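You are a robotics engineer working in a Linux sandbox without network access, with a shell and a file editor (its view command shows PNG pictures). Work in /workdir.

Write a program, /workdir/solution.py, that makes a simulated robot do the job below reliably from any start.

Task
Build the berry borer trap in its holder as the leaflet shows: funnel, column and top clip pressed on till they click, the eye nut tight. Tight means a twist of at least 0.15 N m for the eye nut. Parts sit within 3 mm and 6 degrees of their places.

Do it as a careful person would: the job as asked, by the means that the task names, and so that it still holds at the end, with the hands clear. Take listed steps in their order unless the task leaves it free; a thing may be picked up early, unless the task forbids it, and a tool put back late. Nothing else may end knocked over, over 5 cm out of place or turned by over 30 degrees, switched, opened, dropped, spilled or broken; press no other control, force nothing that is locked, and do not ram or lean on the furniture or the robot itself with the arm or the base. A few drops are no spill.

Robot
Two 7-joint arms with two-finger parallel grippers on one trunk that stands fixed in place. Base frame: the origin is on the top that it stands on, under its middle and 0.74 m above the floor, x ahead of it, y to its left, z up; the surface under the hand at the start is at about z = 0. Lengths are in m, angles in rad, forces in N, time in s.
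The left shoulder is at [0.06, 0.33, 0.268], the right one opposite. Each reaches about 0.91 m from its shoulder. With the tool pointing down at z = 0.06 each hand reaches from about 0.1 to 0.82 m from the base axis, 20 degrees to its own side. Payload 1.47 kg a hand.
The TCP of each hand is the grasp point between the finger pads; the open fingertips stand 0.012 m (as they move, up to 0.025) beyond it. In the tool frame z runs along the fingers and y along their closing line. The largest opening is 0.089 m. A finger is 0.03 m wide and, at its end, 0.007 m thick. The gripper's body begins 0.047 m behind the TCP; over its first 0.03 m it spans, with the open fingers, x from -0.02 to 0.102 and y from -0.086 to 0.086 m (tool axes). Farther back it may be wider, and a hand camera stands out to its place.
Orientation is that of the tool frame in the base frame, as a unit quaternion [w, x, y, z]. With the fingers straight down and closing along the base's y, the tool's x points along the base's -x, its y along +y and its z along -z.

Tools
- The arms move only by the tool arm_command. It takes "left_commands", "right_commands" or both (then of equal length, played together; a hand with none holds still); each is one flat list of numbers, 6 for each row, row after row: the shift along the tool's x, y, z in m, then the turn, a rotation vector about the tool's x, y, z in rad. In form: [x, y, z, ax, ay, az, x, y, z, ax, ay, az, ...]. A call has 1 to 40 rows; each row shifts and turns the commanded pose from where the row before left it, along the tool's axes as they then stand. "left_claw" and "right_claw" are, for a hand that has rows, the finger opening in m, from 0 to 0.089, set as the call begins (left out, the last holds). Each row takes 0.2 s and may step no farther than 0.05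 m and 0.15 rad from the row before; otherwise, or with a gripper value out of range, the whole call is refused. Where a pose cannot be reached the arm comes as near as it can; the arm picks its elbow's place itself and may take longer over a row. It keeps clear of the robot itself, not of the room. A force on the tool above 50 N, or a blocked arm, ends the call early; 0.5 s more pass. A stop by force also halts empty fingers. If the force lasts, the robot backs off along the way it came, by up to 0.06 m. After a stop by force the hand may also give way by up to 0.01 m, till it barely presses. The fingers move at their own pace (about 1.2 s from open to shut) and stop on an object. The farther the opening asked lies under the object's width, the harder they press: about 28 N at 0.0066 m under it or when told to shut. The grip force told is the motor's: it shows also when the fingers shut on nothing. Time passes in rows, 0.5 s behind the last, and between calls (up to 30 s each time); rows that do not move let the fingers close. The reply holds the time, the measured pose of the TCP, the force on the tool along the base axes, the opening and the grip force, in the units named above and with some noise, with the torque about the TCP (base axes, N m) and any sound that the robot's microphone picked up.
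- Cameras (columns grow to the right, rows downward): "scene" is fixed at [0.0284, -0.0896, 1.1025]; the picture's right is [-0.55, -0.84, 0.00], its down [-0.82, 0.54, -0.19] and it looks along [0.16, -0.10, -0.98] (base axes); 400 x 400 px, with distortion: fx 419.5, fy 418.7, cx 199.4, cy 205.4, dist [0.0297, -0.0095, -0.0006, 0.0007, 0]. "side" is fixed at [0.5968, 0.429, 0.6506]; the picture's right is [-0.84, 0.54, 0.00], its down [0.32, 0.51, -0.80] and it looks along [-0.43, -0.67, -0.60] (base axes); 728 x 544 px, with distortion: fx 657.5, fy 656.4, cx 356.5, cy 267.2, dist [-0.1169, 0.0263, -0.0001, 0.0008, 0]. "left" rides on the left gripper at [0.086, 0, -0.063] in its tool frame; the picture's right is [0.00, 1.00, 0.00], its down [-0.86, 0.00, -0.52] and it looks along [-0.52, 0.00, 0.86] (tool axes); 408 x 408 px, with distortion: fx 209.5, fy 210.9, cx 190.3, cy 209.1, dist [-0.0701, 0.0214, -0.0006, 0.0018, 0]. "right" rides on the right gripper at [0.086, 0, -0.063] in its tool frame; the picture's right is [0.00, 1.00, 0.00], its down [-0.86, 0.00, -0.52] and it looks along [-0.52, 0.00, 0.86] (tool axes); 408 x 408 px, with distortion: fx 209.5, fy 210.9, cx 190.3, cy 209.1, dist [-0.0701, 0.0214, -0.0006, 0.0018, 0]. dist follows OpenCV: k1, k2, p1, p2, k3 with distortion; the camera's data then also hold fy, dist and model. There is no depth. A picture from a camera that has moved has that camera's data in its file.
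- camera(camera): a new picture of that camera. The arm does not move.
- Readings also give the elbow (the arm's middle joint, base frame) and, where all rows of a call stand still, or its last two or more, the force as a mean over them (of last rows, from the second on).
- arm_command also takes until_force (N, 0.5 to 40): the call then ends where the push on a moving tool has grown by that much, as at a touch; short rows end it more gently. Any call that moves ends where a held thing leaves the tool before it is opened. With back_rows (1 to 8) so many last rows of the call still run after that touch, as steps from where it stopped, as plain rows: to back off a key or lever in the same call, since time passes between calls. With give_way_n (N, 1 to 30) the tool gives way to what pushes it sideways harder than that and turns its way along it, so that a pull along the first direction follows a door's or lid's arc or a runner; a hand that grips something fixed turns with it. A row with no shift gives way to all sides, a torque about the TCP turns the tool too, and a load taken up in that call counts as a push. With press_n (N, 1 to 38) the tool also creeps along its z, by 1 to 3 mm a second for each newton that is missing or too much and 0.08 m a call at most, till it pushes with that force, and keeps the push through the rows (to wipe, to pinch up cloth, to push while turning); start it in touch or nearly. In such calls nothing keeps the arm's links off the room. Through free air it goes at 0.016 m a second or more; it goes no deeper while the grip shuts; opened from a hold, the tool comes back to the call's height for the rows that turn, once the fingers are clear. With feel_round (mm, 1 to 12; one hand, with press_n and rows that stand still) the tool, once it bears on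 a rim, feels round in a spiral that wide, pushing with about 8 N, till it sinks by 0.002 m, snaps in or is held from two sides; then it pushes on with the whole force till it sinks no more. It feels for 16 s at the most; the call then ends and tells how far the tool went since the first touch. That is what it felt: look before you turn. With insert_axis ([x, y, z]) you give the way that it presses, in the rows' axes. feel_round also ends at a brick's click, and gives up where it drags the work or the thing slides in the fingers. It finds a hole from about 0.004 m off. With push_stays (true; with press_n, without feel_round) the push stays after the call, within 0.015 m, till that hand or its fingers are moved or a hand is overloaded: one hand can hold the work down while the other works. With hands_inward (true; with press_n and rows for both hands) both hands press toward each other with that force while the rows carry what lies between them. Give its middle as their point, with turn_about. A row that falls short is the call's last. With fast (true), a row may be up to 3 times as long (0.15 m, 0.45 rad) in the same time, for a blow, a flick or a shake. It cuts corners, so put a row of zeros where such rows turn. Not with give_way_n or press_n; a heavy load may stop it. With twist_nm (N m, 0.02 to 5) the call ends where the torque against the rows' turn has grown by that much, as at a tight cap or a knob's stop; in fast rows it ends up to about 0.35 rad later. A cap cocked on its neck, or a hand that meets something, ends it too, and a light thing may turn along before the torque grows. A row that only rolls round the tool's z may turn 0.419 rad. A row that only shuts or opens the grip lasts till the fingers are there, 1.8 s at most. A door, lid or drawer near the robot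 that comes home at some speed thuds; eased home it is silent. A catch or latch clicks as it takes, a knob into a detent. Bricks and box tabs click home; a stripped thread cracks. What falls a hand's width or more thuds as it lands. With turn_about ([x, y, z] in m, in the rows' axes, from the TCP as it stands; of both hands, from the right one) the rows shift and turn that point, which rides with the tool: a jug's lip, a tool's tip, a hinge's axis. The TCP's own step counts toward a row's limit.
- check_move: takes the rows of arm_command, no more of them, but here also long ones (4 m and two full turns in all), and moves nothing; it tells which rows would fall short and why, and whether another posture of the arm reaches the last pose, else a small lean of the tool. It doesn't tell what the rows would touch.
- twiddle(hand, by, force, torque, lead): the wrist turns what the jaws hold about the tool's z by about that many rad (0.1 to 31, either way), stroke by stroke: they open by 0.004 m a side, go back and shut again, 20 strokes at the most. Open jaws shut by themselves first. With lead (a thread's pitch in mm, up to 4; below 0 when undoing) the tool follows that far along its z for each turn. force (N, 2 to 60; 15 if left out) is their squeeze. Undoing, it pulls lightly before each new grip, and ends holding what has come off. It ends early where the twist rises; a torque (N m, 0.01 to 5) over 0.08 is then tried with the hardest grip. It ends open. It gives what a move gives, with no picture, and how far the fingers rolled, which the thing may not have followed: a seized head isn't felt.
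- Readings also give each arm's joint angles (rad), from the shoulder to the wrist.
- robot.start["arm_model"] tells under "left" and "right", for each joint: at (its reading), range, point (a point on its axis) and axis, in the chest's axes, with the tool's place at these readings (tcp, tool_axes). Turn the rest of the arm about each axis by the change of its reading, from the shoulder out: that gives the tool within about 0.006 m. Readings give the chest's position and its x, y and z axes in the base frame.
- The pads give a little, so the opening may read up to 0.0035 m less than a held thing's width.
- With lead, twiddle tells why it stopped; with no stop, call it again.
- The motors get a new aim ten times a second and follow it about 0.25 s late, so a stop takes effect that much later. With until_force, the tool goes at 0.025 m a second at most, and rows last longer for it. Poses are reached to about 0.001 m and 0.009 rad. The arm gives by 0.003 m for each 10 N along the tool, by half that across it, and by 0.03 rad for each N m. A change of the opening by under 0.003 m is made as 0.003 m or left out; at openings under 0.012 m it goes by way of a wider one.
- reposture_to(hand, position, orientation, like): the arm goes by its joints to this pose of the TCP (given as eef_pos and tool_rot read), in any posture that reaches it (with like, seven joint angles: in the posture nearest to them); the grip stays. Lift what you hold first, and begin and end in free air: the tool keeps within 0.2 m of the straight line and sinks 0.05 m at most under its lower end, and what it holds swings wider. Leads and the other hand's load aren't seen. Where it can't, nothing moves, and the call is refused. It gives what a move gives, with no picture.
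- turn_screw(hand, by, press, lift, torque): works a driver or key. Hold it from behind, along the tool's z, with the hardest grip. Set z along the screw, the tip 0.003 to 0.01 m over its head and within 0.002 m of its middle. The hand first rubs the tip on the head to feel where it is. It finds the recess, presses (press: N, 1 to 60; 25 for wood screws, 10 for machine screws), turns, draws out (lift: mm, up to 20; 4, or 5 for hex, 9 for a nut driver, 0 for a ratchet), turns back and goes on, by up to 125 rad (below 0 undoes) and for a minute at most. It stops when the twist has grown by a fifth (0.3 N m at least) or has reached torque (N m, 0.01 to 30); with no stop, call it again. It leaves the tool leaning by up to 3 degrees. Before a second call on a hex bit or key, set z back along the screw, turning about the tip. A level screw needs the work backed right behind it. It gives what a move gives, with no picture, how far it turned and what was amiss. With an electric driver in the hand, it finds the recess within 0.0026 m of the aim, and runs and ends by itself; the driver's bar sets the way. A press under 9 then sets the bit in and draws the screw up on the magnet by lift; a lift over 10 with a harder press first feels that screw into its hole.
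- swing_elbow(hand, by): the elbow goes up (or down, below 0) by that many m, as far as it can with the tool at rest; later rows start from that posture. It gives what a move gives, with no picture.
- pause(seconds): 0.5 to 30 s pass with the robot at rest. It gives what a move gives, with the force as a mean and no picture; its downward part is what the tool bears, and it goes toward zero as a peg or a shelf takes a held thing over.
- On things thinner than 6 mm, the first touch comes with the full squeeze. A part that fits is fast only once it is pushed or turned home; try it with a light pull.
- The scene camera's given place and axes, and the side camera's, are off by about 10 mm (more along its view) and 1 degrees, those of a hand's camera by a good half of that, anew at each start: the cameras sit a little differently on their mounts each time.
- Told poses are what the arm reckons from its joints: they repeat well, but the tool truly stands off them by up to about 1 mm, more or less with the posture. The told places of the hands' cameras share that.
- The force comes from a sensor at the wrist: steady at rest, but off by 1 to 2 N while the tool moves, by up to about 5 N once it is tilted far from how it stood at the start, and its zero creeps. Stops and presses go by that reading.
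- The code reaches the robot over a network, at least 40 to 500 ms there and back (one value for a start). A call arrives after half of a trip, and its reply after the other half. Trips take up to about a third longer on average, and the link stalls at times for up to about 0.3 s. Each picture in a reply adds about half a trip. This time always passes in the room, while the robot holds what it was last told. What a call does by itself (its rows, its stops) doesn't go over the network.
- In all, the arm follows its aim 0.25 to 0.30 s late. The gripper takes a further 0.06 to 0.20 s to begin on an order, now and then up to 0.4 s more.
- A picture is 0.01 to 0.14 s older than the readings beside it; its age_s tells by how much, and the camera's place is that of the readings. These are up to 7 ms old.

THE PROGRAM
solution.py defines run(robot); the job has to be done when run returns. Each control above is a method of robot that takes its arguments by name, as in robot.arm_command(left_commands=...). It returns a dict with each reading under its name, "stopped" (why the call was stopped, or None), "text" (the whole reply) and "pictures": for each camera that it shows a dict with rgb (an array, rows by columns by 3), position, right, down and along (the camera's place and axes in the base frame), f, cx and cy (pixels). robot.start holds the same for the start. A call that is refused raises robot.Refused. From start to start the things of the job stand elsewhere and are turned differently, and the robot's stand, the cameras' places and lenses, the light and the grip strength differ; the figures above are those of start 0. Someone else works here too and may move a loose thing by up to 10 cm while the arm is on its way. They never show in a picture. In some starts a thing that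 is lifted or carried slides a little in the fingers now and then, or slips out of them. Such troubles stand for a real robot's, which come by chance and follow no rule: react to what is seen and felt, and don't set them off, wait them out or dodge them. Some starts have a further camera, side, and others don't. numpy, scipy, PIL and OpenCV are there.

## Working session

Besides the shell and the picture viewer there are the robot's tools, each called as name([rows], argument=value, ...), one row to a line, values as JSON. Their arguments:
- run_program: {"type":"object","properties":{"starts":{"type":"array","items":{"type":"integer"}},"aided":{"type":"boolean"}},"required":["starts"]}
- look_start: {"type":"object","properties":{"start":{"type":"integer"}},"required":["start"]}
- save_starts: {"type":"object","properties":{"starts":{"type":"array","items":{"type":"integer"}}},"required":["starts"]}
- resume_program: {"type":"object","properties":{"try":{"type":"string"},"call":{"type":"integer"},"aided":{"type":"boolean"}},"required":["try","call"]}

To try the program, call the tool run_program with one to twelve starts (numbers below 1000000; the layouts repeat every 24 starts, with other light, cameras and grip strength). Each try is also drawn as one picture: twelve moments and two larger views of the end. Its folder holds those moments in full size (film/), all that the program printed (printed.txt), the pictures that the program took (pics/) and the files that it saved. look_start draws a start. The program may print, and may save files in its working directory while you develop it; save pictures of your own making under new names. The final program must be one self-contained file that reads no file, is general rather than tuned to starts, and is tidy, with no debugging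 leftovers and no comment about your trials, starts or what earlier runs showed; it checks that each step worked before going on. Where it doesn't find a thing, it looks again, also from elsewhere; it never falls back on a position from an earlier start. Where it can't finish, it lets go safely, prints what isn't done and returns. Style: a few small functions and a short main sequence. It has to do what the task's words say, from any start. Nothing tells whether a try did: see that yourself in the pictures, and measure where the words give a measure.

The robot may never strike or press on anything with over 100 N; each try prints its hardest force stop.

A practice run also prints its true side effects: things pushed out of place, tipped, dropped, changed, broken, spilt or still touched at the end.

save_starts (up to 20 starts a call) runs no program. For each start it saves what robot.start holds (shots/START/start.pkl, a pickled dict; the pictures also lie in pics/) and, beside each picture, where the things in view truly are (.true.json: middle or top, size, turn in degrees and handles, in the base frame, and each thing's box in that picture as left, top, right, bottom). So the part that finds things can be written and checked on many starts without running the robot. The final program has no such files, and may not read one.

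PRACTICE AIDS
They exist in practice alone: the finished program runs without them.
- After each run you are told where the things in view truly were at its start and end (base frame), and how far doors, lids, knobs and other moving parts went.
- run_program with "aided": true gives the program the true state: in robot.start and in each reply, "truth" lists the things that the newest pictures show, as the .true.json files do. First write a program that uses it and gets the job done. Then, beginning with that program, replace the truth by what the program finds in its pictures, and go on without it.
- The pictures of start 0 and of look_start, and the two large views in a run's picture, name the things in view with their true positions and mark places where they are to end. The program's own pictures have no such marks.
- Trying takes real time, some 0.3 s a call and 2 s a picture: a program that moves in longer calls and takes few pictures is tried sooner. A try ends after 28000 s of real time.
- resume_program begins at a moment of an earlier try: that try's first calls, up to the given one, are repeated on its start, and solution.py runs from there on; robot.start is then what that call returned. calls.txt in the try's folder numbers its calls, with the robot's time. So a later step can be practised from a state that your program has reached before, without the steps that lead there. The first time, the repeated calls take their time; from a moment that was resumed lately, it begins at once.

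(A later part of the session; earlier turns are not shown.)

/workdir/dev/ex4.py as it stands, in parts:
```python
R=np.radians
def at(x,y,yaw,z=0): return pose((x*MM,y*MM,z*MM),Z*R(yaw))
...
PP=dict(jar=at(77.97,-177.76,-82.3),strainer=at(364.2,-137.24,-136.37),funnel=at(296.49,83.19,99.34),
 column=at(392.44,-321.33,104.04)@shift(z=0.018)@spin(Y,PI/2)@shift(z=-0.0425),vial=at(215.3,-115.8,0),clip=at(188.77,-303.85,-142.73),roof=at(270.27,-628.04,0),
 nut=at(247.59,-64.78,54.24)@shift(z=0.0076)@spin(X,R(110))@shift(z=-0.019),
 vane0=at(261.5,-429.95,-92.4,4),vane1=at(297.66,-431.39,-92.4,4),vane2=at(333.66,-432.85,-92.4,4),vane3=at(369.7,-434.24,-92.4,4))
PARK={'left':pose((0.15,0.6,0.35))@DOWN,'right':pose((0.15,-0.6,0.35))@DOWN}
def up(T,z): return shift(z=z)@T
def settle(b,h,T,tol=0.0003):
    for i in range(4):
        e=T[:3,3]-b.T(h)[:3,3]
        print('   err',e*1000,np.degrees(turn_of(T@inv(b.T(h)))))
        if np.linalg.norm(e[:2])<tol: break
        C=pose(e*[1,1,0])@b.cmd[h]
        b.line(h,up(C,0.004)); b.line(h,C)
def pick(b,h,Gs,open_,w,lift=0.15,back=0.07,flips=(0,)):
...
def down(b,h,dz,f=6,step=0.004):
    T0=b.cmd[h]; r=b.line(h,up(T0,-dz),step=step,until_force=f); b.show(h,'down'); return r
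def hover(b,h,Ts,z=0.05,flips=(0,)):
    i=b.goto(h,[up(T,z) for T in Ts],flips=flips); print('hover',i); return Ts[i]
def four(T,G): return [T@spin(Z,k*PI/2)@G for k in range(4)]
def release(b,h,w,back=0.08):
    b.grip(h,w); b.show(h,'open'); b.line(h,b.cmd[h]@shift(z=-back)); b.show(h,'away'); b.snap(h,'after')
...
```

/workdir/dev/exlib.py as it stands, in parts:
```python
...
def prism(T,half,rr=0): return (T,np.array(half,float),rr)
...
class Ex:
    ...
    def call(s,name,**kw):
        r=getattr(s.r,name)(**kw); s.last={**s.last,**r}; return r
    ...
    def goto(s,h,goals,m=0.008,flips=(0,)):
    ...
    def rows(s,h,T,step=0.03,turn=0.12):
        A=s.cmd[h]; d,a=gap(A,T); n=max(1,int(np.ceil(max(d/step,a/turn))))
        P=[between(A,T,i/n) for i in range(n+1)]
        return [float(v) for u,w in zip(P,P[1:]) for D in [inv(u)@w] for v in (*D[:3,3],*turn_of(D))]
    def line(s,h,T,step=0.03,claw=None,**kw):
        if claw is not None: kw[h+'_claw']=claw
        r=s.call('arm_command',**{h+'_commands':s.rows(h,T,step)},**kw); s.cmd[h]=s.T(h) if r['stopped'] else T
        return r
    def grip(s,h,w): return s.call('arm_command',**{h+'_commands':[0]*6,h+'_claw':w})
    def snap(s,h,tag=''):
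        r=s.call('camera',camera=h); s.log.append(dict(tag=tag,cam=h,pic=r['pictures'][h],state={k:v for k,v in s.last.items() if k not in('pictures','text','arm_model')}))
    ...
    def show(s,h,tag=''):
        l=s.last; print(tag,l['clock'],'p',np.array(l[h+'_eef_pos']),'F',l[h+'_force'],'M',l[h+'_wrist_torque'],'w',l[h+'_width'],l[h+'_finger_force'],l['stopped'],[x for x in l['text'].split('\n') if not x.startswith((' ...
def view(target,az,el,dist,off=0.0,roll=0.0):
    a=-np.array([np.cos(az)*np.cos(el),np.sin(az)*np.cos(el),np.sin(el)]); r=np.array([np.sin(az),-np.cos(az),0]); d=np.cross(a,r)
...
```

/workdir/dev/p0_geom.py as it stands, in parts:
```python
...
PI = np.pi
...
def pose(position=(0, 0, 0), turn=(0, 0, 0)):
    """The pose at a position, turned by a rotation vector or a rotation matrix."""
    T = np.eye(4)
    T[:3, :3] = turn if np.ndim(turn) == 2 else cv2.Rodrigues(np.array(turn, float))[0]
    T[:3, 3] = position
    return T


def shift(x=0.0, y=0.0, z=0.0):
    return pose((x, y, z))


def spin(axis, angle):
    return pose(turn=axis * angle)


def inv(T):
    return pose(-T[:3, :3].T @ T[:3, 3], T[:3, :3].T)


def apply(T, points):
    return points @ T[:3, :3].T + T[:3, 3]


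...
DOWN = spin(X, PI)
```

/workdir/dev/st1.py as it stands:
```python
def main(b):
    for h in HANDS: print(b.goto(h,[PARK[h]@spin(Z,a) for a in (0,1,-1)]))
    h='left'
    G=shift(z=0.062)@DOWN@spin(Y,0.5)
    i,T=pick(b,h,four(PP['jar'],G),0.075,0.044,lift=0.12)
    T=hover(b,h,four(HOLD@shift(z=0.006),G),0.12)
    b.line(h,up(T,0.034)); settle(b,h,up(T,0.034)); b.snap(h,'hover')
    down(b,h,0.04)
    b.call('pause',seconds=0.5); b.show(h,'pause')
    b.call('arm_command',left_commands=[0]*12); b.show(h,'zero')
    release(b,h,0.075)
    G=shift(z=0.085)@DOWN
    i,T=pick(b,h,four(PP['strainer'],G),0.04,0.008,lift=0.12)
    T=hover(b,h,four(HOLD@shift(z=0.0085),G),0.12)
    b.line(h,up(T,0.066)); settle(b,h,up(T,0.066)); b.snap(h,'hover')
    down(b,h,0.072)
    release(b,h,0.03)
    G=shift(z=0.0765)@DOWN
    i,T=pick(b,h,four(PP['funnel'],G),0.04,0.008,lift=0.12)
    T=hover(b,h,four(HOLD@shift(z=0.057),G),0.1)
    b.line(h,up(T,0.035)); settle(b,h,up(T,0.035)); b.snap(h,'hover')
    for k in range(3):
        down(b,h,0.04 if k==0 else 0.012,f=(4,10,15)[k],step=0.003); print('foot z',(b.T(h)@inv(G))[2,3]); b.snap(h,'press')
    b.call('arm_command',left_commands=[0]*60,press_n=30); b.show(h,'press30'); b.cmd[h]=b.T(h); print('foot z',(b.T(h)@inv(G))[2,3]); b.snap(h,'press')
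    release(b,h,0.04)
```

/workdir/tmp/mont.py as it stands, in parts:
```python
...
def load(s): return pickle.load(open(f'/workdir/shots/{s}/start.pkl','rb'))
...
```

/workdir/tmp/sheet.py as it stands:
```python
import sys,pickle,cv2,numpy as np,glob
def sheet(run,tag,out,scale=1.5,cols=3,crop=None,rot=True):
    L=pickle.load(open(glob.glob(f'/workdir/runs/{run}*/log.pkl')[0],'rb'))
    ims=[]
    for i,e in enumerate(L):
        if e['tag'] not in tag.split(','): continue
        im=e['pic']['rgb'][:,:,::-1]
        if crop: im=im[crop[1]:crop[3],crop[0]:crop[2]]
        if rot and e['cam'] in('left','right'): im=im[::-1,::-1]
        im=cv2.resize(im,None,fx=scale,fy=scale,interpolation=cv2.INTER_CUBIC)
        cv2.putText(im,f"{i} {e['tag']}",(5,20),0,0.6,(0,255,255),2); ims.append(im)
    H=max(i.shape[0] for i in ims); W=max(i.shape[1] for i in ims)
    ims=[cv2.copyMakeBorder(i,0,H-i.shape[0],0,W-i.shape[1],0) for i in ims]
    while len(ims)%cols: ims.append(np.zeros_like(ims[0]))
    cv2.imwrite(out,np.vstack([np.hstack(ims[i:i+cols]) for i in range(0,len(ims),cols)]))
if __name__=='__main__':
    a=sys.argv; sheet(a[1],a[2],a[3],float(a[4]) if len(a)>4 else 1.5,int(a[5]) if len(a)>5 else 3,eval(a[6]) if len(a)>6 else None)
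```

```bash
cd /workdir && python3 - <<'E'
s=open('dev/exlib.py').read()
s=s.replace("l[h+'_finger_force'],l['stopped'],[x for x in l['text'].split('\\n') if not x.startswith(('left','right','chest','clock'))])","l[h+'_finger_force'],[x[:200].replace('the force on the tool changed by as much as was asked','FORCE')[:(45 if x.startswith('stopped in') else 200)] for x in l['text'].split('\\n') if not x.startswith(('left','right','chest','clock'))])")
open('dev/exlib.py','w').write(s)
E
cut -c1-190 runs/010_start0/printed.txt | head -32; tail -5 runs/010_start0/calls.txt | cut -c1-200; python3 tmp/sheet.py 010 'pre,grip,lifted,hover,after,press' tmp/a.png 0.8 5
```

```text
0
0
pick 0
at 14.7 p [ 0.0784 -0.1774  0.0623] F [1.7, -0.7, -0.6] M [0.03, 0.21, -0.15] w 0.0749 0.1 None []
   err [-0.43 -0.36 -0.3 ]
grip 16.9 p [ 0.0779 -0.177   0.0619] F [1.7, -0.8, -0.7] M [0.05, 0.21, -0.13] w 0.0499 21.4 None []
lifted 18.5 p [ 0.0777 -0.1774  0.152 ] F [1.2, -0.9, -1.4] M [0.04, 0.17, -0.09] w 0.0499 21.7 None []
refused it found no way there; nothing moved
hover 2
   err [ 0.283 -0.15   0.   ] [ 0.0387  0.0466 -0.2049]
   err [ 0.083  0.25  -0.4  ] [-0.0723  0.0487 -0.1765]
down 27.6 p [ 0.2808 -0.2156  0.0952] F [0.5, -1.6, -0.1] M [0.16, -0.06, -0.08] w 0.0499 21.5 stopped in row 5 (left hand): the force on the tool changed by as much as was asked; the comman
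pause 28.7 p [ 0.2807 -0.2156  0.0952] F [0.5, -1.7, 0.0] M [0.16, -0.06, -0.08] w 0.0499 21.7 None []
zero 29.7 p [ 0.2807 -0.2156  0.0952] F [0.6, -1.8, 0.0] M [0.17, -0.06, -0.1] w 0.0499 21.7 None []
open 31.0 p [ 0.2803 -0.2155  0.0946] F [-0.7, -1.2, -0.2] M [0.15, -0.09, -0.09] w 0.0749 0.1 None []
away 32.2 p [ 0.3185 -0.2162  0.1648] F [-0.8, -1.0, -0.2] M [0.13, -0.1, -0.06] w 0.0749 0.0 None []
pick 0
at 37.4 p [ 0.3638 -0.1378  0.0848] F [-0.1, -0.2, 0.0] M [0.03, -0.01, -0.01] w 0.04 0.0 None []
   err [0.4  0.56 0.2 ]
grip 39.4 p [ 0.3642 -0.1374  0.0855] F [0.1, 0.0, 0.0] M [-0.01, 0.02, 0.0] w 0.0128 15.4 None []
lifted 41.2 p [ 0.3635 -0.1369  0.205 ] F [0.4, -0.2, -0.4] M [0.04, 0.06, -0.01] w 0.0128 15.3 None []
hover 0
   err [ 0.083  0.25  -0.2  ] [-0.1145  0.0022 -0.0286]
down 50.5 p [ 0.2809 -0.2156  0.0962] F [1.7, -0.6, 0.7] M [0.01, -0.08, -0.03] w 0.0128 14.9 stopped in row 18 (left hand): the force on the tool changed by as much as was asked; the comman
open 52.0 p [ 0.2805 -0.2153  0.0962] F [0.0, -0.5, 0.0] M [0.07, 0.0, 0.0] w 0.0296 0.1 None []
away 53.2 p [ 0.2809 -0.2155  0.1764] F [0.2, -0.3, 0.4] M [0.04, 0.03, 0.0] w 0.0296 0.0 None []
pick 0
at 58.6 p [0.2966 0.0833 0.0767] F [0.3, -0.1, 0.1] M [0.0, 0.04, -0.01] w 0.0397 0.0 None []
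   err [-0.11 -0.11 -0.2 ]
grip 60.1 p [0.2965 0.0835 0.0766] F [0.3, -0.2, 0.1] M [0.0, 0.05, -0.01] w 0.0173 23.9 None []
lifted 61.9 p [0.296  0.0839 0.1968] F [0.4, -0.1, -0.7] M [0.01, 0.05, -0.01] w 0.0173 24.5 None []
hover 0
56 77.0 s arm_command
57 77.1 s camera
58 79.3 s arm_command
59 80.5 s arm_command
60 80.6 s camera
```

View /workdir/tmp/a.png

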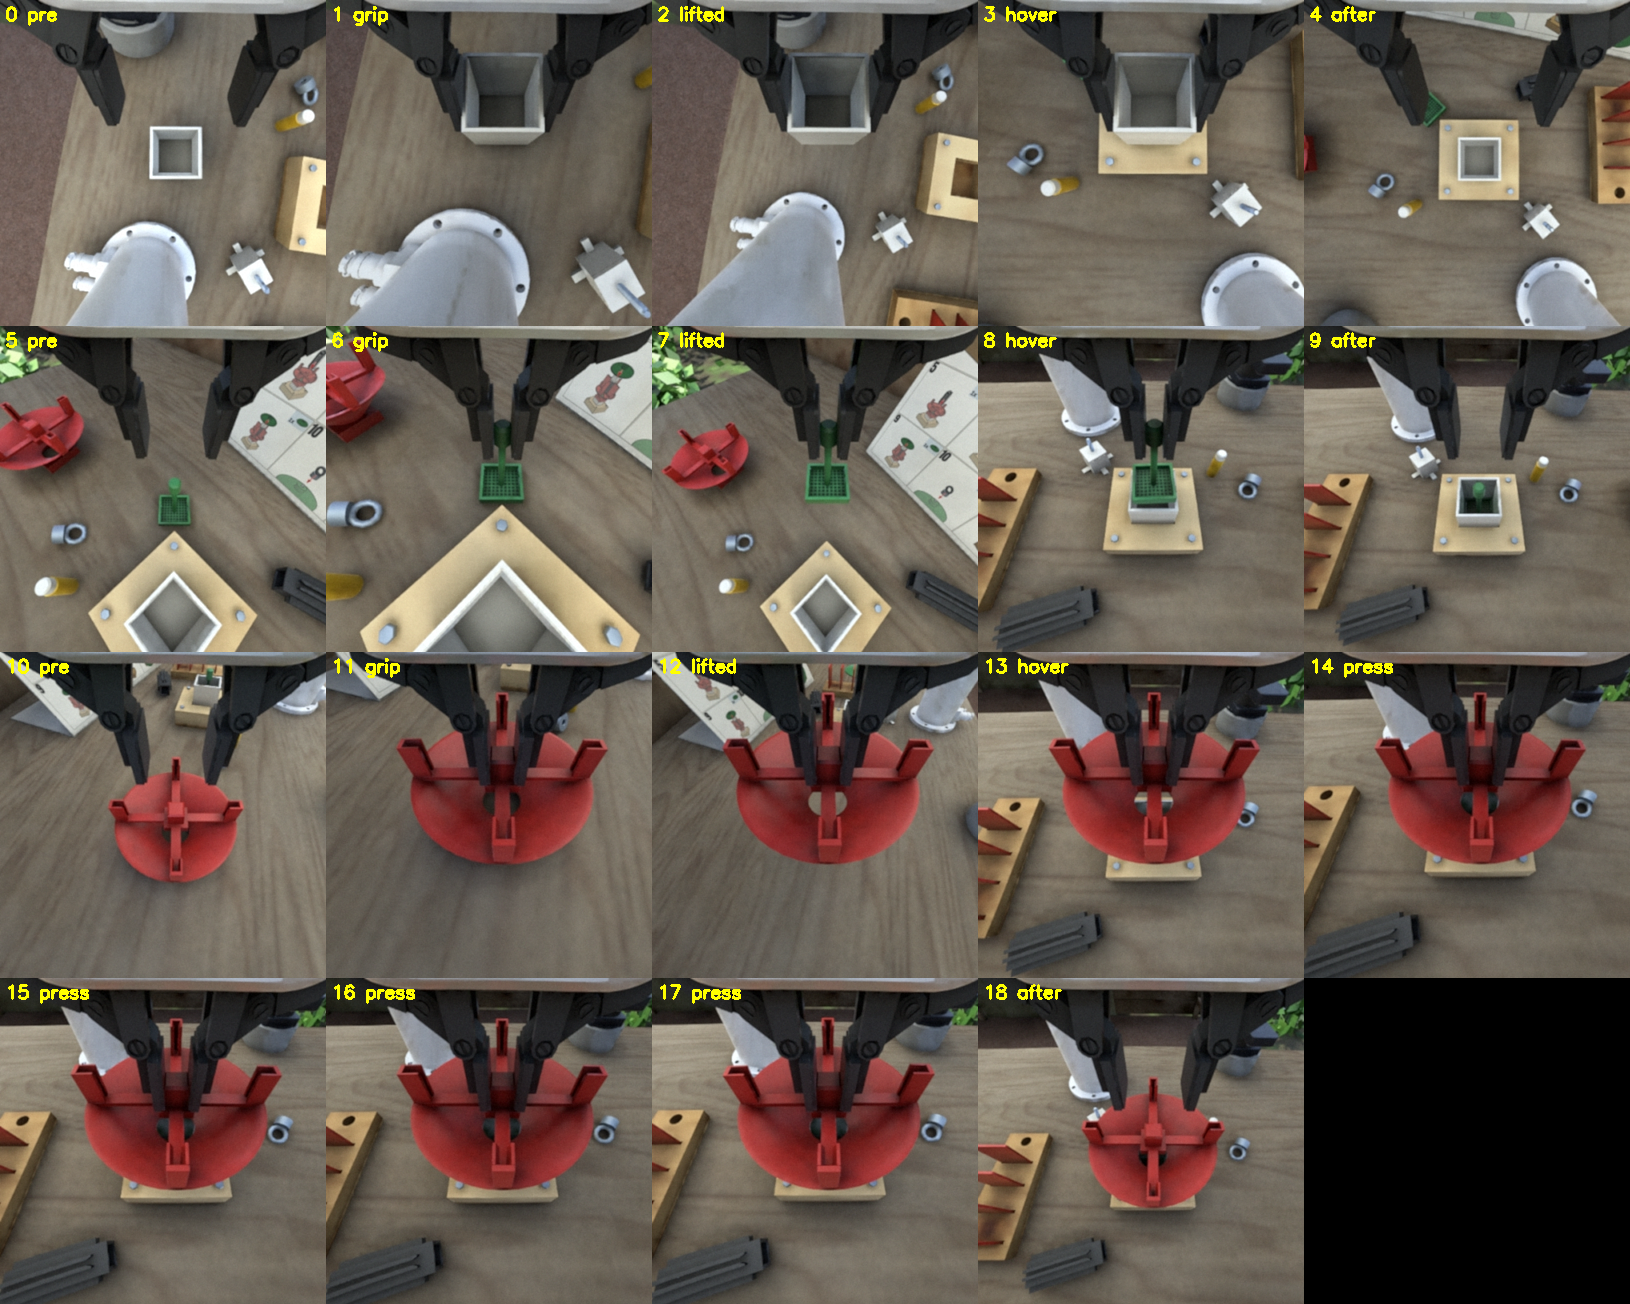

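```bash
cd /workdir && cat > dev/st2.py <<'E'
def main(b):
    b.obs=[o for o in b.obs if not (abs(o[0][1,3]-0.083)<0.005 or abs(o[0][1,3]+0.137)<0.003 or abs(o[0][1,3]+0.177)<0.003)]
    b.obs.append(prism(shift(0.28,-0.215,0.068),(0.068,0.068,0.068),0.068))
    b.goto('left',[PARK['left']@spin(Z,a) for a in (0,1,-1)])
    h='right'
    H=at(279.8,-215.6,-2.2)
    G0=shift(z=0.062)@DOWN@spin(Y,PI/4)@shift(z=-0.010)
    Gs=[G0,G0@spin(Z,PI)]
    print([ (PP['column']@G)[:3,:3] for G in Gs])
    i,T=pick(b,h,[PP['column']@G for G in Gs],0.055,0.028,lift=0.15)
    G=Gs[i]
    b.held[h]=np.array([[*apply(inv(G),np.array([0,0,z])),0.022] for z in (0.01,0.04,0.07)])
    T=hover(b,h,four(H@shift(z=0.110),G),0.07)
    b.line(h,up(T,0.024)); settle(b,h,up(T,0.024)); b.snap(h,'hover')
    for k in range(3):
        down(b,h,0.03 if k==0 else 0.008,f=(3,8,15)[k],step=0.003); print('foot z',(b.T(h)@inv(G))[2,3]); b.snap(h,'press')
    b.held[h]=np.zeros((0,4))
    release(b,h,0.055)
    b.grip(h,0.0)
    T=hover(b,h,four(H@shift(z=0.195+0.0243),DOWN),0.03)
    down(b,h,0.04,f=3,step=0.003)
    b.call('arm_command',right_commands=[0]*60,press_n=30); b.show(h,'press30'); b.cmd[h]=b.T(h); b.snap(h,'press')
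    b.line(h,up(T,0.05)); b.show(h,'up')
    b.obs.append(prism(shift(0.28,-0.215,0.1),(0.018,0.018,0.095)))
    G=shift(z=0.072)@DOWN
    for k in range(4):
        Gs=[G,G@spin(Z,PI)]
        i,T=pick(b,h,[PP['vane%d'%k]@g for g in Gs],0.024,0.0,lift=0.1)
        b.held[h]=np.array([[x,0,0.06,0.012] for x in (-0.015,0.015)])
        S=H@spin(Z,k*PI/2)@shift(0.0372,0,0.110)
        T=hover(b,h,[S@g for g in Gs],0.11)
        b.line(h,up(T,0.079)); settle(b,h,up(T,0.079)); b.snap(h,'hover')
        down(b,h,0.085,f=3,step=0.004); print('foot z',(b.T(h)@inv(G))[2,3]); b.snap(h,'press')
        b.held[h]=np.zeros((0,4))
        release(b,h,0.02)
E
cat dev/p0_geom.py dev/kin1.py dev/exlib.py dev/ex4.py dev/st2.py > solution.py
```

```text
(no output)
```

resume_program(try="010_start0", call=59, aided=true)

```text
start 0: the program crashed; ended at 83 s after 2 calls; force stops 0; side effects: none; picture: runs/011_start0/film.png
truly, at the start (base frame, m): catch jar middle [0.076, -0.177, 0.031], turned -82.0 degrees; lift strainer middle [0.363, -0.137, 0.039], turned -136.0 degrees; trap vane middle [0.261, -0.43, 0.04], turned -92.0 degrees; trap vane middle [0.297, -0.431, 0.04], turned -92.0 degrees; trap vane middle [0.333, -0.432, 0.04], turned -92.0 degrees; trap vane middle [0.369, -0.434, 0.04], turned -92.0 degrees; lure vial middle [0.215, -0.116, 0.026], turned -127.0 degrees; rain roof middle [0.27, -0.628, 0.016], turned 155.0 degrees; trap funnel middle [0.296, 0.083, 0.038], turned 99.0 degrees; slotted column middle [0.392, -0.321, 0.018], turned 104.0 degrees; top clip middle [0.189, -0.304, 0.029], turned -143.0 degrees; eye nut middle [0.247, -0.065, 0.008], turned 54.0 degrees; leaflet middle [0.579, -0.318, 0.133], turned -103.0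 degrees
truly, at the end (base frame, m): catch jar middle [0.076, -0.178, 0.031], turned -82.0 degrees; lift strainer middle [0.28, -0.219, 0.047], turned -2.0 degrees; trap vane middle [0.261, -0.43, 0.04], turned -92.0 degrees; trap vane middle [0.297, -0.431, 0.04], turned -92.0 degrees; trap vane middle [0.333, -0.432, 0.04], turned -92.0 degrees; trap vane middle [0.369, -0.434, 0.04], turned -92.0 degrees; lure vial middle [0.215, -0.116, 0.026], turned -127.0 degrees; rain roof middle [0.27, -0.628, 0.016], turned 155.0 degrees; trap funnel middle [0.28, -0.22, 0.082], turned -2.0 degrees; slotted column middle [0.392, -0.321, 0.018], turned 104.0 degrees; top clip middle [0.189, -0.304, 0.029], turned -143.0 degrees; eye nut middle [0.247, -0.065, 0.008], turned 54.0 degrees
[array([[-0.1715,  0.9701,  0.1715],
       [ 0.686 ,  0.2426, -0.686 ],
       [-0.7071,  0.    , -0.7071]]), array([[ 0.1715, -0.9701,  0.1715],
       [-0.686 , -0.2426, -0.686 ],
       [ 0.7071,  0.    , -0.7071]])]
Traceback (most recent call last):
  File "solution.py", line 266, in run
    try: main(b)
         ~~~~^^^
  File "solution.py", line 277, in main
    i,T=pick(b,h,[PP['column']@G for G in Gs],0.055,0.028,lift=0.15)
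        ~~~~^^^^^^^^^^^^^^^^^^^^^^^^^^^^^^^^^^^^^^^^^^^^^^^^^^^^^^^^
  File "solution.py", line 246, in pick
    i=b.goto(h,[G@shift(z=-back) for G in Gs],flips=flips); G=Gs[i]; print('pick',i)
                                                              ~~^^^
TypeError: list indices must be integers or slices, not NoneType
```

```bash
cd /workdir && head -20 runs/010_start0/calls.txt; ls runs/011_start0 runs/011_start0/film; head -20 runs/011_start0/calls.txt
```

```text
1 3.0 s reposture_to
2 7.3 s reposture_to
3 8.6 s arm_command
4 13.1 s reposture_to
5 13.2 s camera
6 14.7 s arm_command
7 16.9 s arm_command
8 17.0 s camera
9 18.5 s arm_command
10 18.6 s camera
11 23.0 s reposture_to
12 24.2 s arm_command
13 25.1 s arm_command
14 25.9 s arm_command
15 26.0 s camera
16 27.6 s arm_command
17 28.7 s pause
18 29.7 s arm_command
19 31.0 s arm_command
20 32.2 s arm_command
runs/011_start0:
calls.txt
film
film.png
log.pkl
printed.txt
solution.py

runs/011_start0/film:
00_0s.png
01_7s.png
02_19s.png
03_24s.png
04_30s.png
05_36s.png
06_47s.png
07_53s.png
08_61s.png
09_67s.png
10_81s.png
11_83s.png
1 3.0 s reposture_to
2 7.3 s reposture_to
3 8.6 s arm_command
4 13.1 s reposture_to
5 13.2 s camera
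6 14.7 s arm_command
7 16.9 s arm_command
8 17.0 s camera
9 18.5 s arm_command
10 18.6 s camera
11 18.7 s reposture_to
12 20.1 s arm_command
13 21.0 s arm_command
14 21.8 s arm_command
15 21.9 s camera
16 23.3 s arm_command
17 24.4 s pause
18 25.4 s arm_command
19 26.7 s arm_command
20 28.1 s arm_command
```

View /workdir/runs/011_start0/film.png

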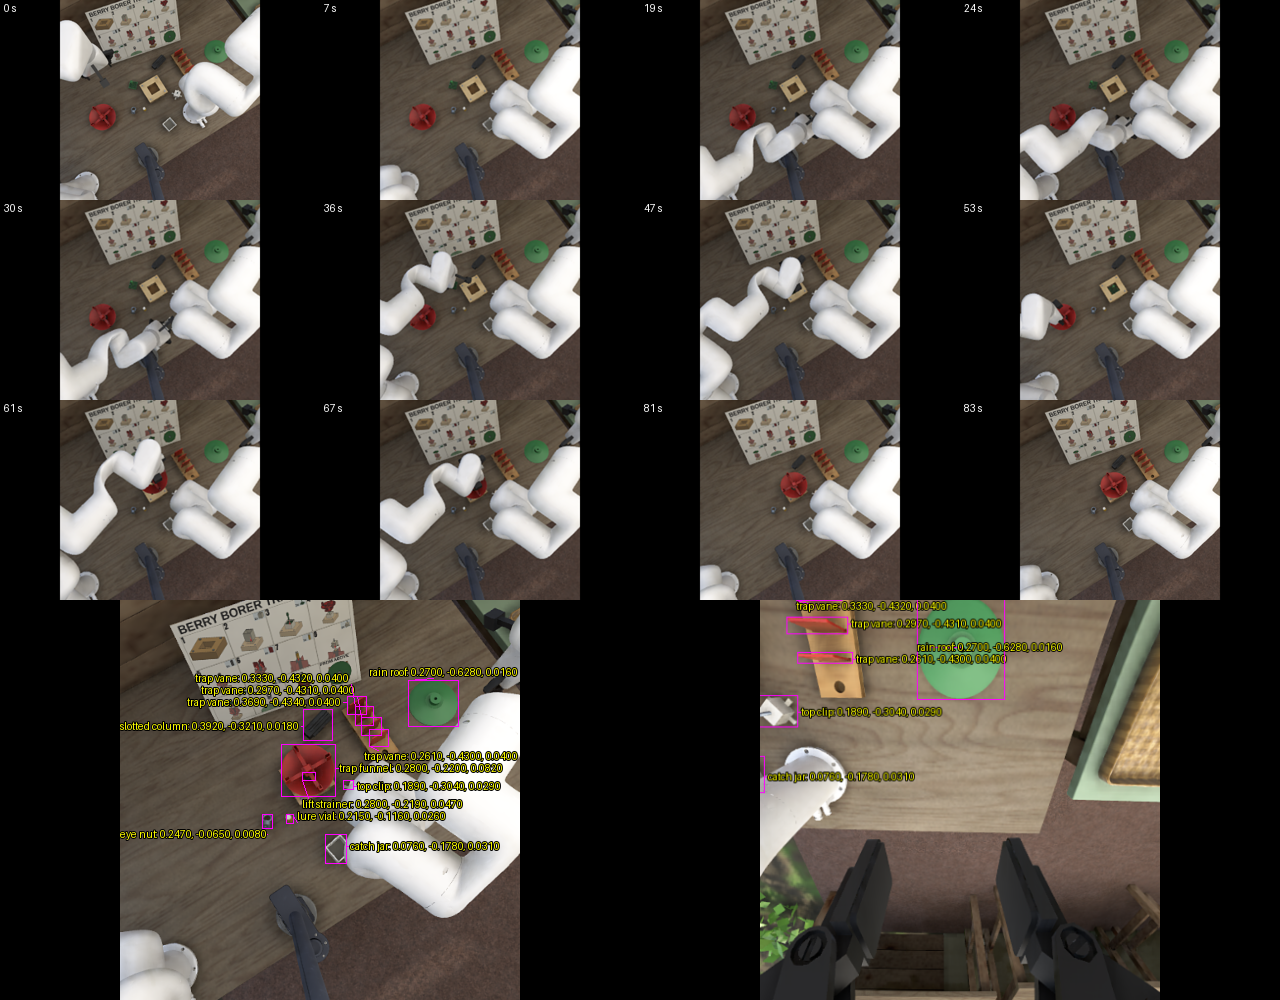

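```bash
cd /workdir && python3 - <<'E'
s1=open('dev/st1.py').read().replace('def main(b):','def main1(b):')
s1=s1.replace("HOLD@shift(z=0.006)","HL@shift(z=0.008)").replace("HOLD@shift(z=0.0085)","HL@shift(z=0.012)").replace("HOLD@shift(z=0.057)","HL@shift(z=0.060)")
s1=s1.replace("    h='left'\n","    h='left'; HL=at(280.0,-215.2,-2.2)\n")
s1=s1.replace("    T=hover(b,h,four(HL@shift(z=0.008),G),0.12)","    b.line(h,shift(0.12,0.03,0.03)@b.cmd[h])\n    T=hover(b,h,four(HL@shift(z=0.008),G),0.12)")
s1=s1.replace("    down(b,h,0.04)\n","    down(b,h,0.04)\n    b.call('arm_command',left_commands=[0]*60,press_n=8,feel_round=3,insert_axis=(b.T(h)[:3,:3].T@-Z).tolist()); b.show(h,'feel'); b.cmd[h]=b.T(h)\n")
s2=open('dev/st2.py').read().replace('def main(b):','def main2(b):')
s2=s2.replace("""    G0=shift(z=0.062)@DOWN@spin(Y,PI/4)@shift(z=-0.010)
    Gs=[G0,G0@spin(Z,PI)]
    print([ (PP['column']@G)[:3,:3] for G in Gs])
""","""    Gs=[shift(z=0.062)@DOWN@spin(Y,R(t))@shift(z=-0.010)@spin(Z,a) for t in (45,60,75,90) for a in (0,PI)]
""")
open('dev/st12.py','w').write(s1+s2+"def main(b):\n    main1(b); main2(b)\n")
E
cat dev/p0_geom.py dev/kin1.py dev/exlib.py dev/ex4.py dev/st12.py > solution.py
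```

```text
(no output)
```

run_program(starts=[0], aided=true)

```text
start 0: the program ran to its end; ended at 253 s after 194 calls; force stops 0; side effects: none; picture: runs/012_start0/film.png
truly, at the start (base frame, m): catch jar middle [0.076, -0.177, 0.031], turned -82.0 degrees; lift strainer middle [0.363, -0.137, 0.039], turned -136.0 degrees; trap vane middle [0.261, -0.43, 0.04], turned -92.0 degrees; trap vane middle [0.297, -0.431, 0.04], turned -92.0 degrees; trap vane middle [0.333, -0.432, 0.04], turned -92.0 degrees; trap vane middle [0.369, -0.434, 0.04], turned -92.0 degrees; lure vial middle [0.215, -0.116, 0.026], turned -127.0 degrees; rain roof middle [0.27, -0.628, 0.016], turned 155.0 degrees; trap funnel middle [0.296, 0.083, 0.038], turned 99.0 degrees; slotted column middle [0.392, -0.321, 0.018], turned 104.0 degrees; top clip middle [0.189, -0.304, 0.029], turned -143.0 degrees; eye nut middle [0.247, -0.065, 0.008], turned 54.0 degrees; leaflet middle [0.579, -0.318, 0.133], turned -103.0 degrees
truly, at the end (base frame, m): catch jar middle [0.283, -0.216, 0.048], turned 178.0 degrees; lift strainer middle [0.181, -0.287, 0.014], turned -51.0 degrees; trap vane middle [0.345, -0.319, 0.002], turned 98.0 degrees; trap vane middle [0.298, -0.426, 0.039], turned -92.0 degrees; trap vane middle [0.146, -0.26, 0.002], turned -27.0 degrees; trap vane middle [0.255, -0.316, 0.002], turned -154.0 degrees; lure vial middle [0.215, -0.116, 0.026], turned -127.0 degrees; rain roof middle [0.27, -0.628, 0.016], turned 155.0 degrees; trap funnel middle [0.093, -0.166, 0.038], turned 136.0 degrees; slotted column middle [0.389, -0.213, 0.018], turned -92.0 degrees; top clip middle [0.189, -0.307, 0.029], turned -145.0 degrees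; eye nut middle [0.247, -0.065, 0.008], turned 54.0 degrees; leaflet middle [0.579, -0.318, 0.133], turned -103.0 degrees
0.05, -0.01] w 0.02 0.0 []
away 173.9 p [ 0.3164 -0.2169  0.2557] F [-0.3, -0.1, 0.6] M [0.0, -0.05, 0.0] w 0.02 0.0 []
pick 0
at 178.5 p [ 0.2972 -0.4313  0.0755] F [-0.3, -0.3, 0.0] M [0.02, -0.05, -0.01] w 0.024 0.1 []
   err [ 0.46 -0.09  0.5 ]
grip 180.3 p [ 0.2971 -0.4313  0.0755] F [-0.3, -0.2, -0.1] M [0.02, -0.07, -0.01] w 0.0029 24.7 []
lifted 181.8 p [ 0.2968 -0.431   0.1751] F [-0.5, -0.2, 0.0] M [0.01, -0.08, -0.01] w 0.0 22.2 ['stopped in row 4 (right hand): the held thing']
hover 0
   err [ 0.028   0.4726 -0.2   ] [ 0.0763 -0.2446  0.0688]
   err [-0.572  -0.8274  0.5   ] [ 0.0763 -0.2446  0.0688]
   err [0.328  0.6726 0.2   ] [ 0.0763 -0.2446  0.0688]
   err [-0.472  -0.3274  0.1   ] [ 0.0763 -0.2446  0.0688]
down 200.5 p [ 0.2808 -0.178   0.1746] F [-0.1, -0.3, -0.1] M [0.02, 0.0, 0.01] w 0.0 22.3 []
foot z 0.10260071993160647
open 201.9 p [ 0.2807 -0.178   0.1747] F [0.0, -0.3, 0.1] M [0.03, 0.01, 0.01] w 0.02 0.1 []
away 203.1 p [ 0.2803 -0.1784  0.2554] F [-0.7, 0.2, 0.1] M [-0.04, -0.1, -0.01] w 0.02 0.1 []
pick 0
at 210.3 p [ 0.3333 -0.4331  0.0755] F [0.0, -0.2, 0.2] M [0.01, 0.0, 0.0] w 0.024 0.0 []
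   err [0.36 0.25 0.5 ]
grip 211.8 p [ 0.3332 -0.433   0.0755] F [0.0, -0.1, 0.1] M [0.0, 0.0, 0.0] w 0.0029 24.8 []
lifted 213.3 p [ 0.3332 -0.433   0.1766] F [-0.3, -0.3, 0.0] M [0.04, -0.04, -0.02] w 0.0029 24.5 []
hover 0
   err [ 0.2274 -0.072   0.2   ] [0.0022 0.1145 0.2061]
down 227.0 p [ 0.2425 -0.2141  0.1749] F [-0.2, -0.2, 0.4] M [0.01, -0.03, -0.01] w 0.0029 24.9 []
foot z 0.10289999999999999
open 228.4 p [ 0.2426 -0.2141  0.1749] F [-0.3, -0.2, 0.4] M [0.02, -0.03, -0.01] w 0.02 0.1 []
away 229.7 p [ 0.2419 -0.2145  0.2557] F [-0.3, 0.0, 0.4] M [-0.02, -0.04, -0.01] w 0.02 0.1 []
pick 0
at 237.6 p [ 0.3693 -0.4337  0.0755] F [-0.6, 0.2, 0.4] M [-0.04, -0.08, 0.0] w 0.024 0.1 []
   err [ 0.4  -0.54  0.5 ]
grip 239.0 p [ 0.3694 -0.4337  0.0757] F [-0.4, 0.0, 0.5] M [-0.02, -0.06, 0.0] w 0.0029 25.0 []
lifted 240.6 p [ 0.3694 -0.434   0.1759] F [-0.1, 0.0, 0.0] M [-0.01, -0.03, 0.0] w 0.0029 25.1 []
hover 0
   err [ 0.272   0.1274 -0.4   ] [ 0.162  -0.0031  0.0688]
   err [0.072  0.1274 0.3   ] [ 0.0795 -0.0826  0.0688]
down 250.4 p [ 0.2788 -0.2525  0.1749] F [-0.4, 0.0, 0.2] M [-0.01, -0.06, 0.01] w 0.0029 25.1 []
foot z 0.1029001439868972
open 251.8 p [ 0.2787 -0.2526  0.1749] F [-0.5, 0.0, 0.3] M [-0.01, -0.06, 0.01] w 0.02 0.1 []
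away 253.0 p [ 0.2779 -0.253   0.2555] F [0.1, -0.3, 0.2] M [0.04, 0.01, -0.01] w 0.02 0.1 []
```

```bash
cd /workdir && cut -c1-330 runs/012_start0/printed.txt | head -75
```

```text
0
0
pick 0
at 14.8 p [ 0.0783 -0.178   0.0623] F [1.9, -0.8, -0.9] M [0.02, 0.25, -0.15] w 0.0749 0.1 []
   err [-0.33  0.24 -0.3 ]
grip 17.0 p [ 0.0782 -0.1776  0.0621] F [1.6, -0.7, -0.8] M [0.0, 0.21, -0.13] w 0.0499 21.2 []
lifted 18.6 p [ 0.078  -0.1777  0.1522] F [1.3, -0.6, -1.4] M [-0.01, 0.17, -0.09] w 0.0499 21.9 []
hover 2
   err [-1.8  0.8 -6.5] [-0.1598 -0.2001 -0.0306]
   err [-0.5  0.4 -6.7] [-0.0204 -0.2028  0.0521]
   err [-0.1  0.1 -6.9] [-0.0134  0.1587  0.0516]
down 29.7 p [ 0.2821 -0.2154  0.1097] F [-0.3, -1.3, 0.6] M [0.17, -0.1, -0.09] w 0.0499 21.1 ['stopped in row 3 (left hand): FORCE; the comm']
feel 47.0 p [ 0.281  -0.2159  0.1099] F [0.5, 3.7, 7.7] M [0.28, 0.1, -0.18] w 0.0499 21.5 ['the left tool went since the first touch: [-0.0014, -0.0001, 0.0003]']
pause 48.1 p [ 0.281  -0.2159  0.1099] F [0.4, 3.7, 7.6] M [0.29, 0.1, -0.17] w 0.0499 21.7 []
zero 49.1 p [ 0.2811 -0.2159  0.1099] F [0.5, 3.7, 7.8] M [0.29, 0.08, -0.17] w 0.0499 21.7 []
open 50.8 p [ 0.2811 -0.2158  0.1099] F [-0.4, -1.1, -0.2] M [0.13, -0.05, -0.1] w 0.0752 0.1 []
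away 52.0 p [ 0.317  -0.2179  0.1755] F [-1.0, -1.1, -0.4] M [0.12, -0.12, -0.08] w 0.0752 0.2 []
pick 0
at 57.1 p [ 0.3641 -0.1378  0.0849] F [0.1, 0.0, -0.2] M [-0.01, 0.0, -0.01] w 0.04 0.0 []
   err [0.1  0.56 0.1 ]
grip 59.1 p [ 0.3641 -0.1373  0.0853] F [0.2, 0.1, 0.0] M [-0.01, 0.04, -0.01] w 0.0128 15.1 []
lifted 60.9 p [ 0.3642 -0.1365  0.2049] F [0.2, -0.4, -0.4] M [0.05, 0.03, -0.01] w 0.0128 15.6 []
hover 0
   err [-0.2  1.6 -6.8] [0.348  0.2225 0.0915]
   err [ 0.5  0.3 -6.2] [0.4604 0.1057 0.2061]
   err [ 0.5  0.1 -4.4] [0.4604 0.1057 0.2061]
   err [-1.3 -1.5 -3.6] [0.2335 0.2247 0.0915]
down 74.2 p [ 0.2794 -0.2151  0.1634] F [-0.4, -0.3, 0.1] M [0.0, 0.03, 0.01] w 0.0128 14.2 ['stopped in row 3 (left hand): FORCE; the comm']
open 75.4 p [ 0.2796 -0.2148  0.1633] F [0.2, -0.2, -0.1] M [0.03, 0.03, 0.02] w 0.0296 0.1 []
away 76.7 p [ 0.279  -0.2146  0.2437] F [0.4, -0.3, -0.4] M [0.03, 0.06, 0.0] w 0.0296 0.1 []
pick 0
at 82.1 p [0.2965 0.0836 0.0761] F [0.1, -0.2, -0.4] M [0.03, 0.0, -0.01] w 0.0397 0.0 []
   err [-0.01 -0.41  0.4 ]
grip 83.6 p [0.2965 0.0835 0.0763] F [0.0, -0.1, 0.0] M [0.05, 0.02, 0.01] w 0.0173 24.7 []
lifted 85.4 p [0.296  0.0837 0.1967] F [0.6, -0.3, -0.4] M [0.05, 0.07, 0.01] w 0.0173 24.1 []
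hover 0
   err [-0.1  0.   0.4] [-0.1146  0.0022 -0.2521]
down 91.8 p [ 0.2799 -0.2157  0.153 ] F [0.3, -0.5, 0.0] M [0.01, 0.01, 0.0] w 0.0173 24.6 ['stopped in row 8 (left hand): FORCE; the comm']
foot z 0.07650030590027651
down 93.5 p [ 0.28   -0.2161  0.1529] F [-0.1, -0.1, 0.6] M [0.06, -0.02, 0.0] w 0.0173 25.2 ['stopped in row 5 (left hand): FORCE; the comm']
foot z 0.07640137658977625
down 95.5 p [ 0.2802 -0.2157  0.1529] F [0.5, -0.7, 0.8] M [0.05, -0.01, 0.01] w 0.0173 24.6 ['stopped in row 5 (left hand): FORCE; the comm']
foot z 0.07640137658977625
press30 98.3 p [ 0.281  -0.2183  0.1522] F [-3.8, 8.8, 29.1] M [0.5, -0.07, 0.03] w 0.0173 24.7 []
foot z 0.0757061173083843
open 100.6 p [ 0.2806 -0.2177  0.1522] F [-0.1, -0.4, -0.1] M [0.06, 0.04, 0.0] w 0.0403 0.0 []
away 102.0 p [ 0.2802 -0.215   0.2118] F [0.0, -0.4, -0.1] M [0.06, 0.0, -0.01] w 0.0403 0.0 []
pick 6
at 111.1 p [ 0.3877 -0.3028  0.0278] F [-0.2, 0.2, 0.2] M [-0.05, -0.03, -0.01] w 0.0547 0.1 []
   err [0.0093 0.3875 0.2   ]
grip 113.1 p [ 0.3877 -0.3028  0.0281] F [-0.1, 0.2, 0.3] M [-0.05, -0.03, 0.0] w 0.036 26.9 []
lifted 114.9 p [ 0.387  -0.3024  0.1783] F [-0.2, 0.3, 0.0] M [-0.05, -0.03, -0.01] w 0.036 27.7 []
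hover 1
   err [-1.3839  0.7074 -9.2   ] [-1.4446 -0.6028  0.0354]
   err [-0.3839 -0.3926 -9.    ] [-1.3877 -0.6609  0.0915]
   err [-0.0839 -0.2926 -8.9   ] [-1.3278 -0.4904  0.2646]
   err [ 0.9161 -0.0926 -8.6   ] [-1.2776 -0.8921 -0.023 ]
down 128.6 p [ 0.279  -0.2249  0.2033] F [1.6, 0.1, -0.6] M [0.02, -0.03, 0.23] w 0.036 27.8 ['stopped in row 2 (right hand): FORCE; the com']
foot z 0.1415768392610444
down 130.0 p [ 0.2791 -0.2251  0.1962] F [1.6, 0.0, -0.4] M [0.01, -0.03, 0.25] w 0.036 27.1 []
foot z 0.1344665046253728
down 131.4 p [ 0.2793 -0.2253  0.1884] F [1.3, -0.2, -0.7] M [0.06, -0.03, 0.2] w 0.036 27.4 []
foot z 0.12666650462537277
open 132.8 p [ 0.2793 -0.2253  0.1884] F [1.3, -0.1, -0.4] M [0.05, -0.03, 0.2] w 0.0547 0.1 []
away 134.0 p [ 0.2759 -0.3058  0.1857] F [1.4, -0.1, -0.1] M [0.01, -0.01, 0.21] w 0.0547 0.0 []
hover 0
down 144.0 p [ 0.2799 -0.2156  0.2088] F [-0.4, -0.2, 0.1] M [-0.01, -0.06, -0.01] w 0.0 22.9 []
press30 146.7 p [ 0.2798 -0.2157  0.1488] F [0.1, -0.3, 0.3] M [0.03, 0.01, -0.01] w 0.0 22.5 []
up 148.5 p [ 0.2793 -0.2158  0.2698] F [0.0, -0.1, 0.1] M [-0.01, -0.02, 0.0] w 0.0 22.9 []
pick 0
at 153.2 p [ 0.2609 -0.4296  0.0759] F [0.0, -0.1, 0.3] M [0.0, 0.0, -0.01] w 0.024 0.0 []
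   err [ 0.6  -0.35  0.1 ]
grip 154.7 p [ 0.2608 -0.4296  0.0758] F [0.1, 0.0, 0.2] M [-0.01, 0.01, 0.0] w 0.0029 24.6 []
lifted 156.3 p [ 0.2615 -0.4299  0.1758] F [-0.3, -0.1, -0.2] M [-0.02, -0.04, -0.01] w 0.0029 25.0 []
hover 0
```

```bash
cd /workdir && python3 - <<'E'
import pickle,cv2,numpy as np
L=pickle.load(open('runs/012_start0/log.pkl','rb'))
print([(i,e['tag']) for i,e in enumerate(L)])
ims=[cv2.resize(L[i]['pic']['rgb'][::-1,::-1,::-1],None,fx=1,fy=1) for i in (1,2,3,20,21,22,36,37)]
cv2.imwrite('tmp/a.png',np.vstack([np.hstack(ims[:4]),np.hstack(ims[4:])]))
print(L[37]['state'].keys())
print(L[37]['state']['stopped'])
E
```

```text
[(0, 'pre'), (1, 'grip'), (2, 'lifted'), (3, 'hover'), (4, 'after'), (5, 'pre'), (6, 'grip'), (7, 'lifted'), (8, 'hover'), (9, 'after'), (10, 'pre'), (11, 'grip'), (12, 'lifted'), (13, 'hover'), (14, 'press'), (15, 'press'), (16, 'press'), (17, 'press'), (18, 'after'), (19, 'pre'), (20, 'grip'), (21, 'lifted'), (22, 'hover'), (23, 'press'), (24, 'press'), (25, 'press'), (26, 'after'), (27, 'press'), (28, 'pre'), (29, 'grip'), (30, 'lifted'), (31, 'hover'), (32, 'press'), (33, 'after'), (34, 'pre'), (35, 'grip'), (36, 'lifted'), (37, 'hover'), (38, 'press'), (39, 'after'), (40, 'pre'), (41, 'grip'), (42, 'lifted'), (43, 'hover'), (44, 'press'), (45, 'after'), (46, 'pre'), (47, 'grip'), (48, 'lifted'), (49, 'hover'), (50, 'press'), (51, 'after')]
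dict_keys(['stopped', 'clock', 'left_eef_pos', 'left_tool_rot', 'left_force', 'left_wrist_torque', 'left_width', 'left_finger_force', 'left_joint angles', 'left_elbow', 'right_eef_pos', 'right_tool_rot', 'right_force', 'right_wrist_torque', 'right_width', 'right_finger_force', 'right_joint angles', 'right_elbow', 'chest position', 'chest axes', 'truth', 'left_mean force', 'right_mean force', "left joints allow a turn about the tool's z of", 'taken', 'left hand out of reach, approached as far as the arm can', 'stopped in row 3 (left hand)', 'the left tool went since the first touch', 'stopped in row 8 (left hand)', 'stopped in row 5 (left hand)', "right joints allow a turn about the tool's z of", 'stopped in row 2 (right hand)', 'stopped in row 4 (right hand)'])
None
```

View /workdir/tmp/a.png

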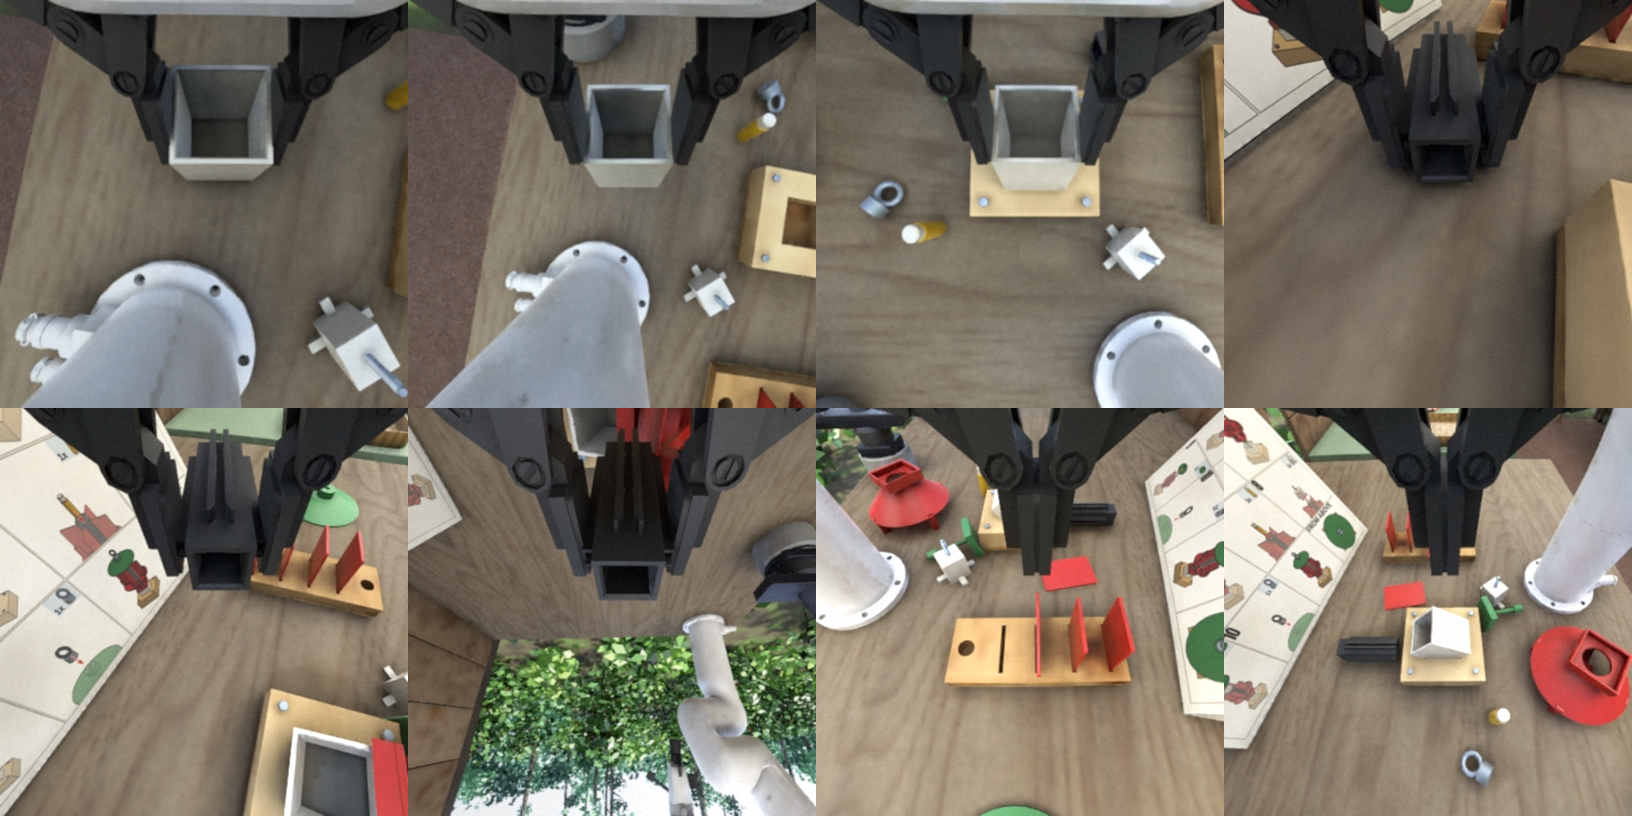

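```bash
cd /workdir
cat > dev/st3.py <<'E'
def main(b):
    print(b.goto('right',[PARK['right']@spin(Z,a) for a in (0,1,-1)]))
    h='left'
    # collar grip: closing along part x, approach along -y (from above when lying)
    base=pose(turn=np.c_[Z,X,Y]); 
    N=PP['nut']; print(N)
    Gs=[]
    for a in (0,PI):
        Rm=np.c_[np.cross(X,-Y),X,-Y]
        Gs.append(pose((0,0.016,0.001),Rm)@spin(Z,a))
    print([N@G for G in Gs])
    i,T=pick(b,h,[N@G for G in Gs],0.04,0.012,lift=0.15)
    G=inv(N)@T
    # present upright, tool horizontal
    P=[pose((0.3,0.0,0.22),Z*a) for a in R([0,20,-20,180,160,200])]
    k=b.goto(h,[p@G for p in P]); print('present',k); b.snap(h,'present')
    N=b.T(h)@inv(G); print(N)
    h='right'; b.grip(h,0.02)
    Gr=[shift(z=0.042)@DOWN@spin(Z,a) for a in (0,PI)]
    k=b.goto(h,[N@g@shift(z=-0.1) for g in Gr],m=-0.1); print(k); b.snap(h,'present')
    T=N@Gr[k]
    print(b.r.check_move(right_commands=b.rows(h,T,0.005))['text'])
    b.line(h,T,step=0.02); b.show(h,'at'); print('err',(T[:3,3]-b.T(h)[:3,3])*1000); b.snap(h,'at'); b.snap('left','at')
    b.grip(h,0.0); b.show(h,'grip'); b.show('left','grip'); b.snap(h,'at'); b.snap('left','at')
    b.grip('left',0.04); b.show(h,'let');  b.line('left',b.cmd['left']@shift(z=-0.08)); b.show('left','back'); b.snap(h,'at'); b.snap('left','at')
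E
cat dev/p0_geom.py dev/kin1.py dev/exlib.py dev/ex4.py dev/st3.py > solution.py
```

```text
(no output)
```

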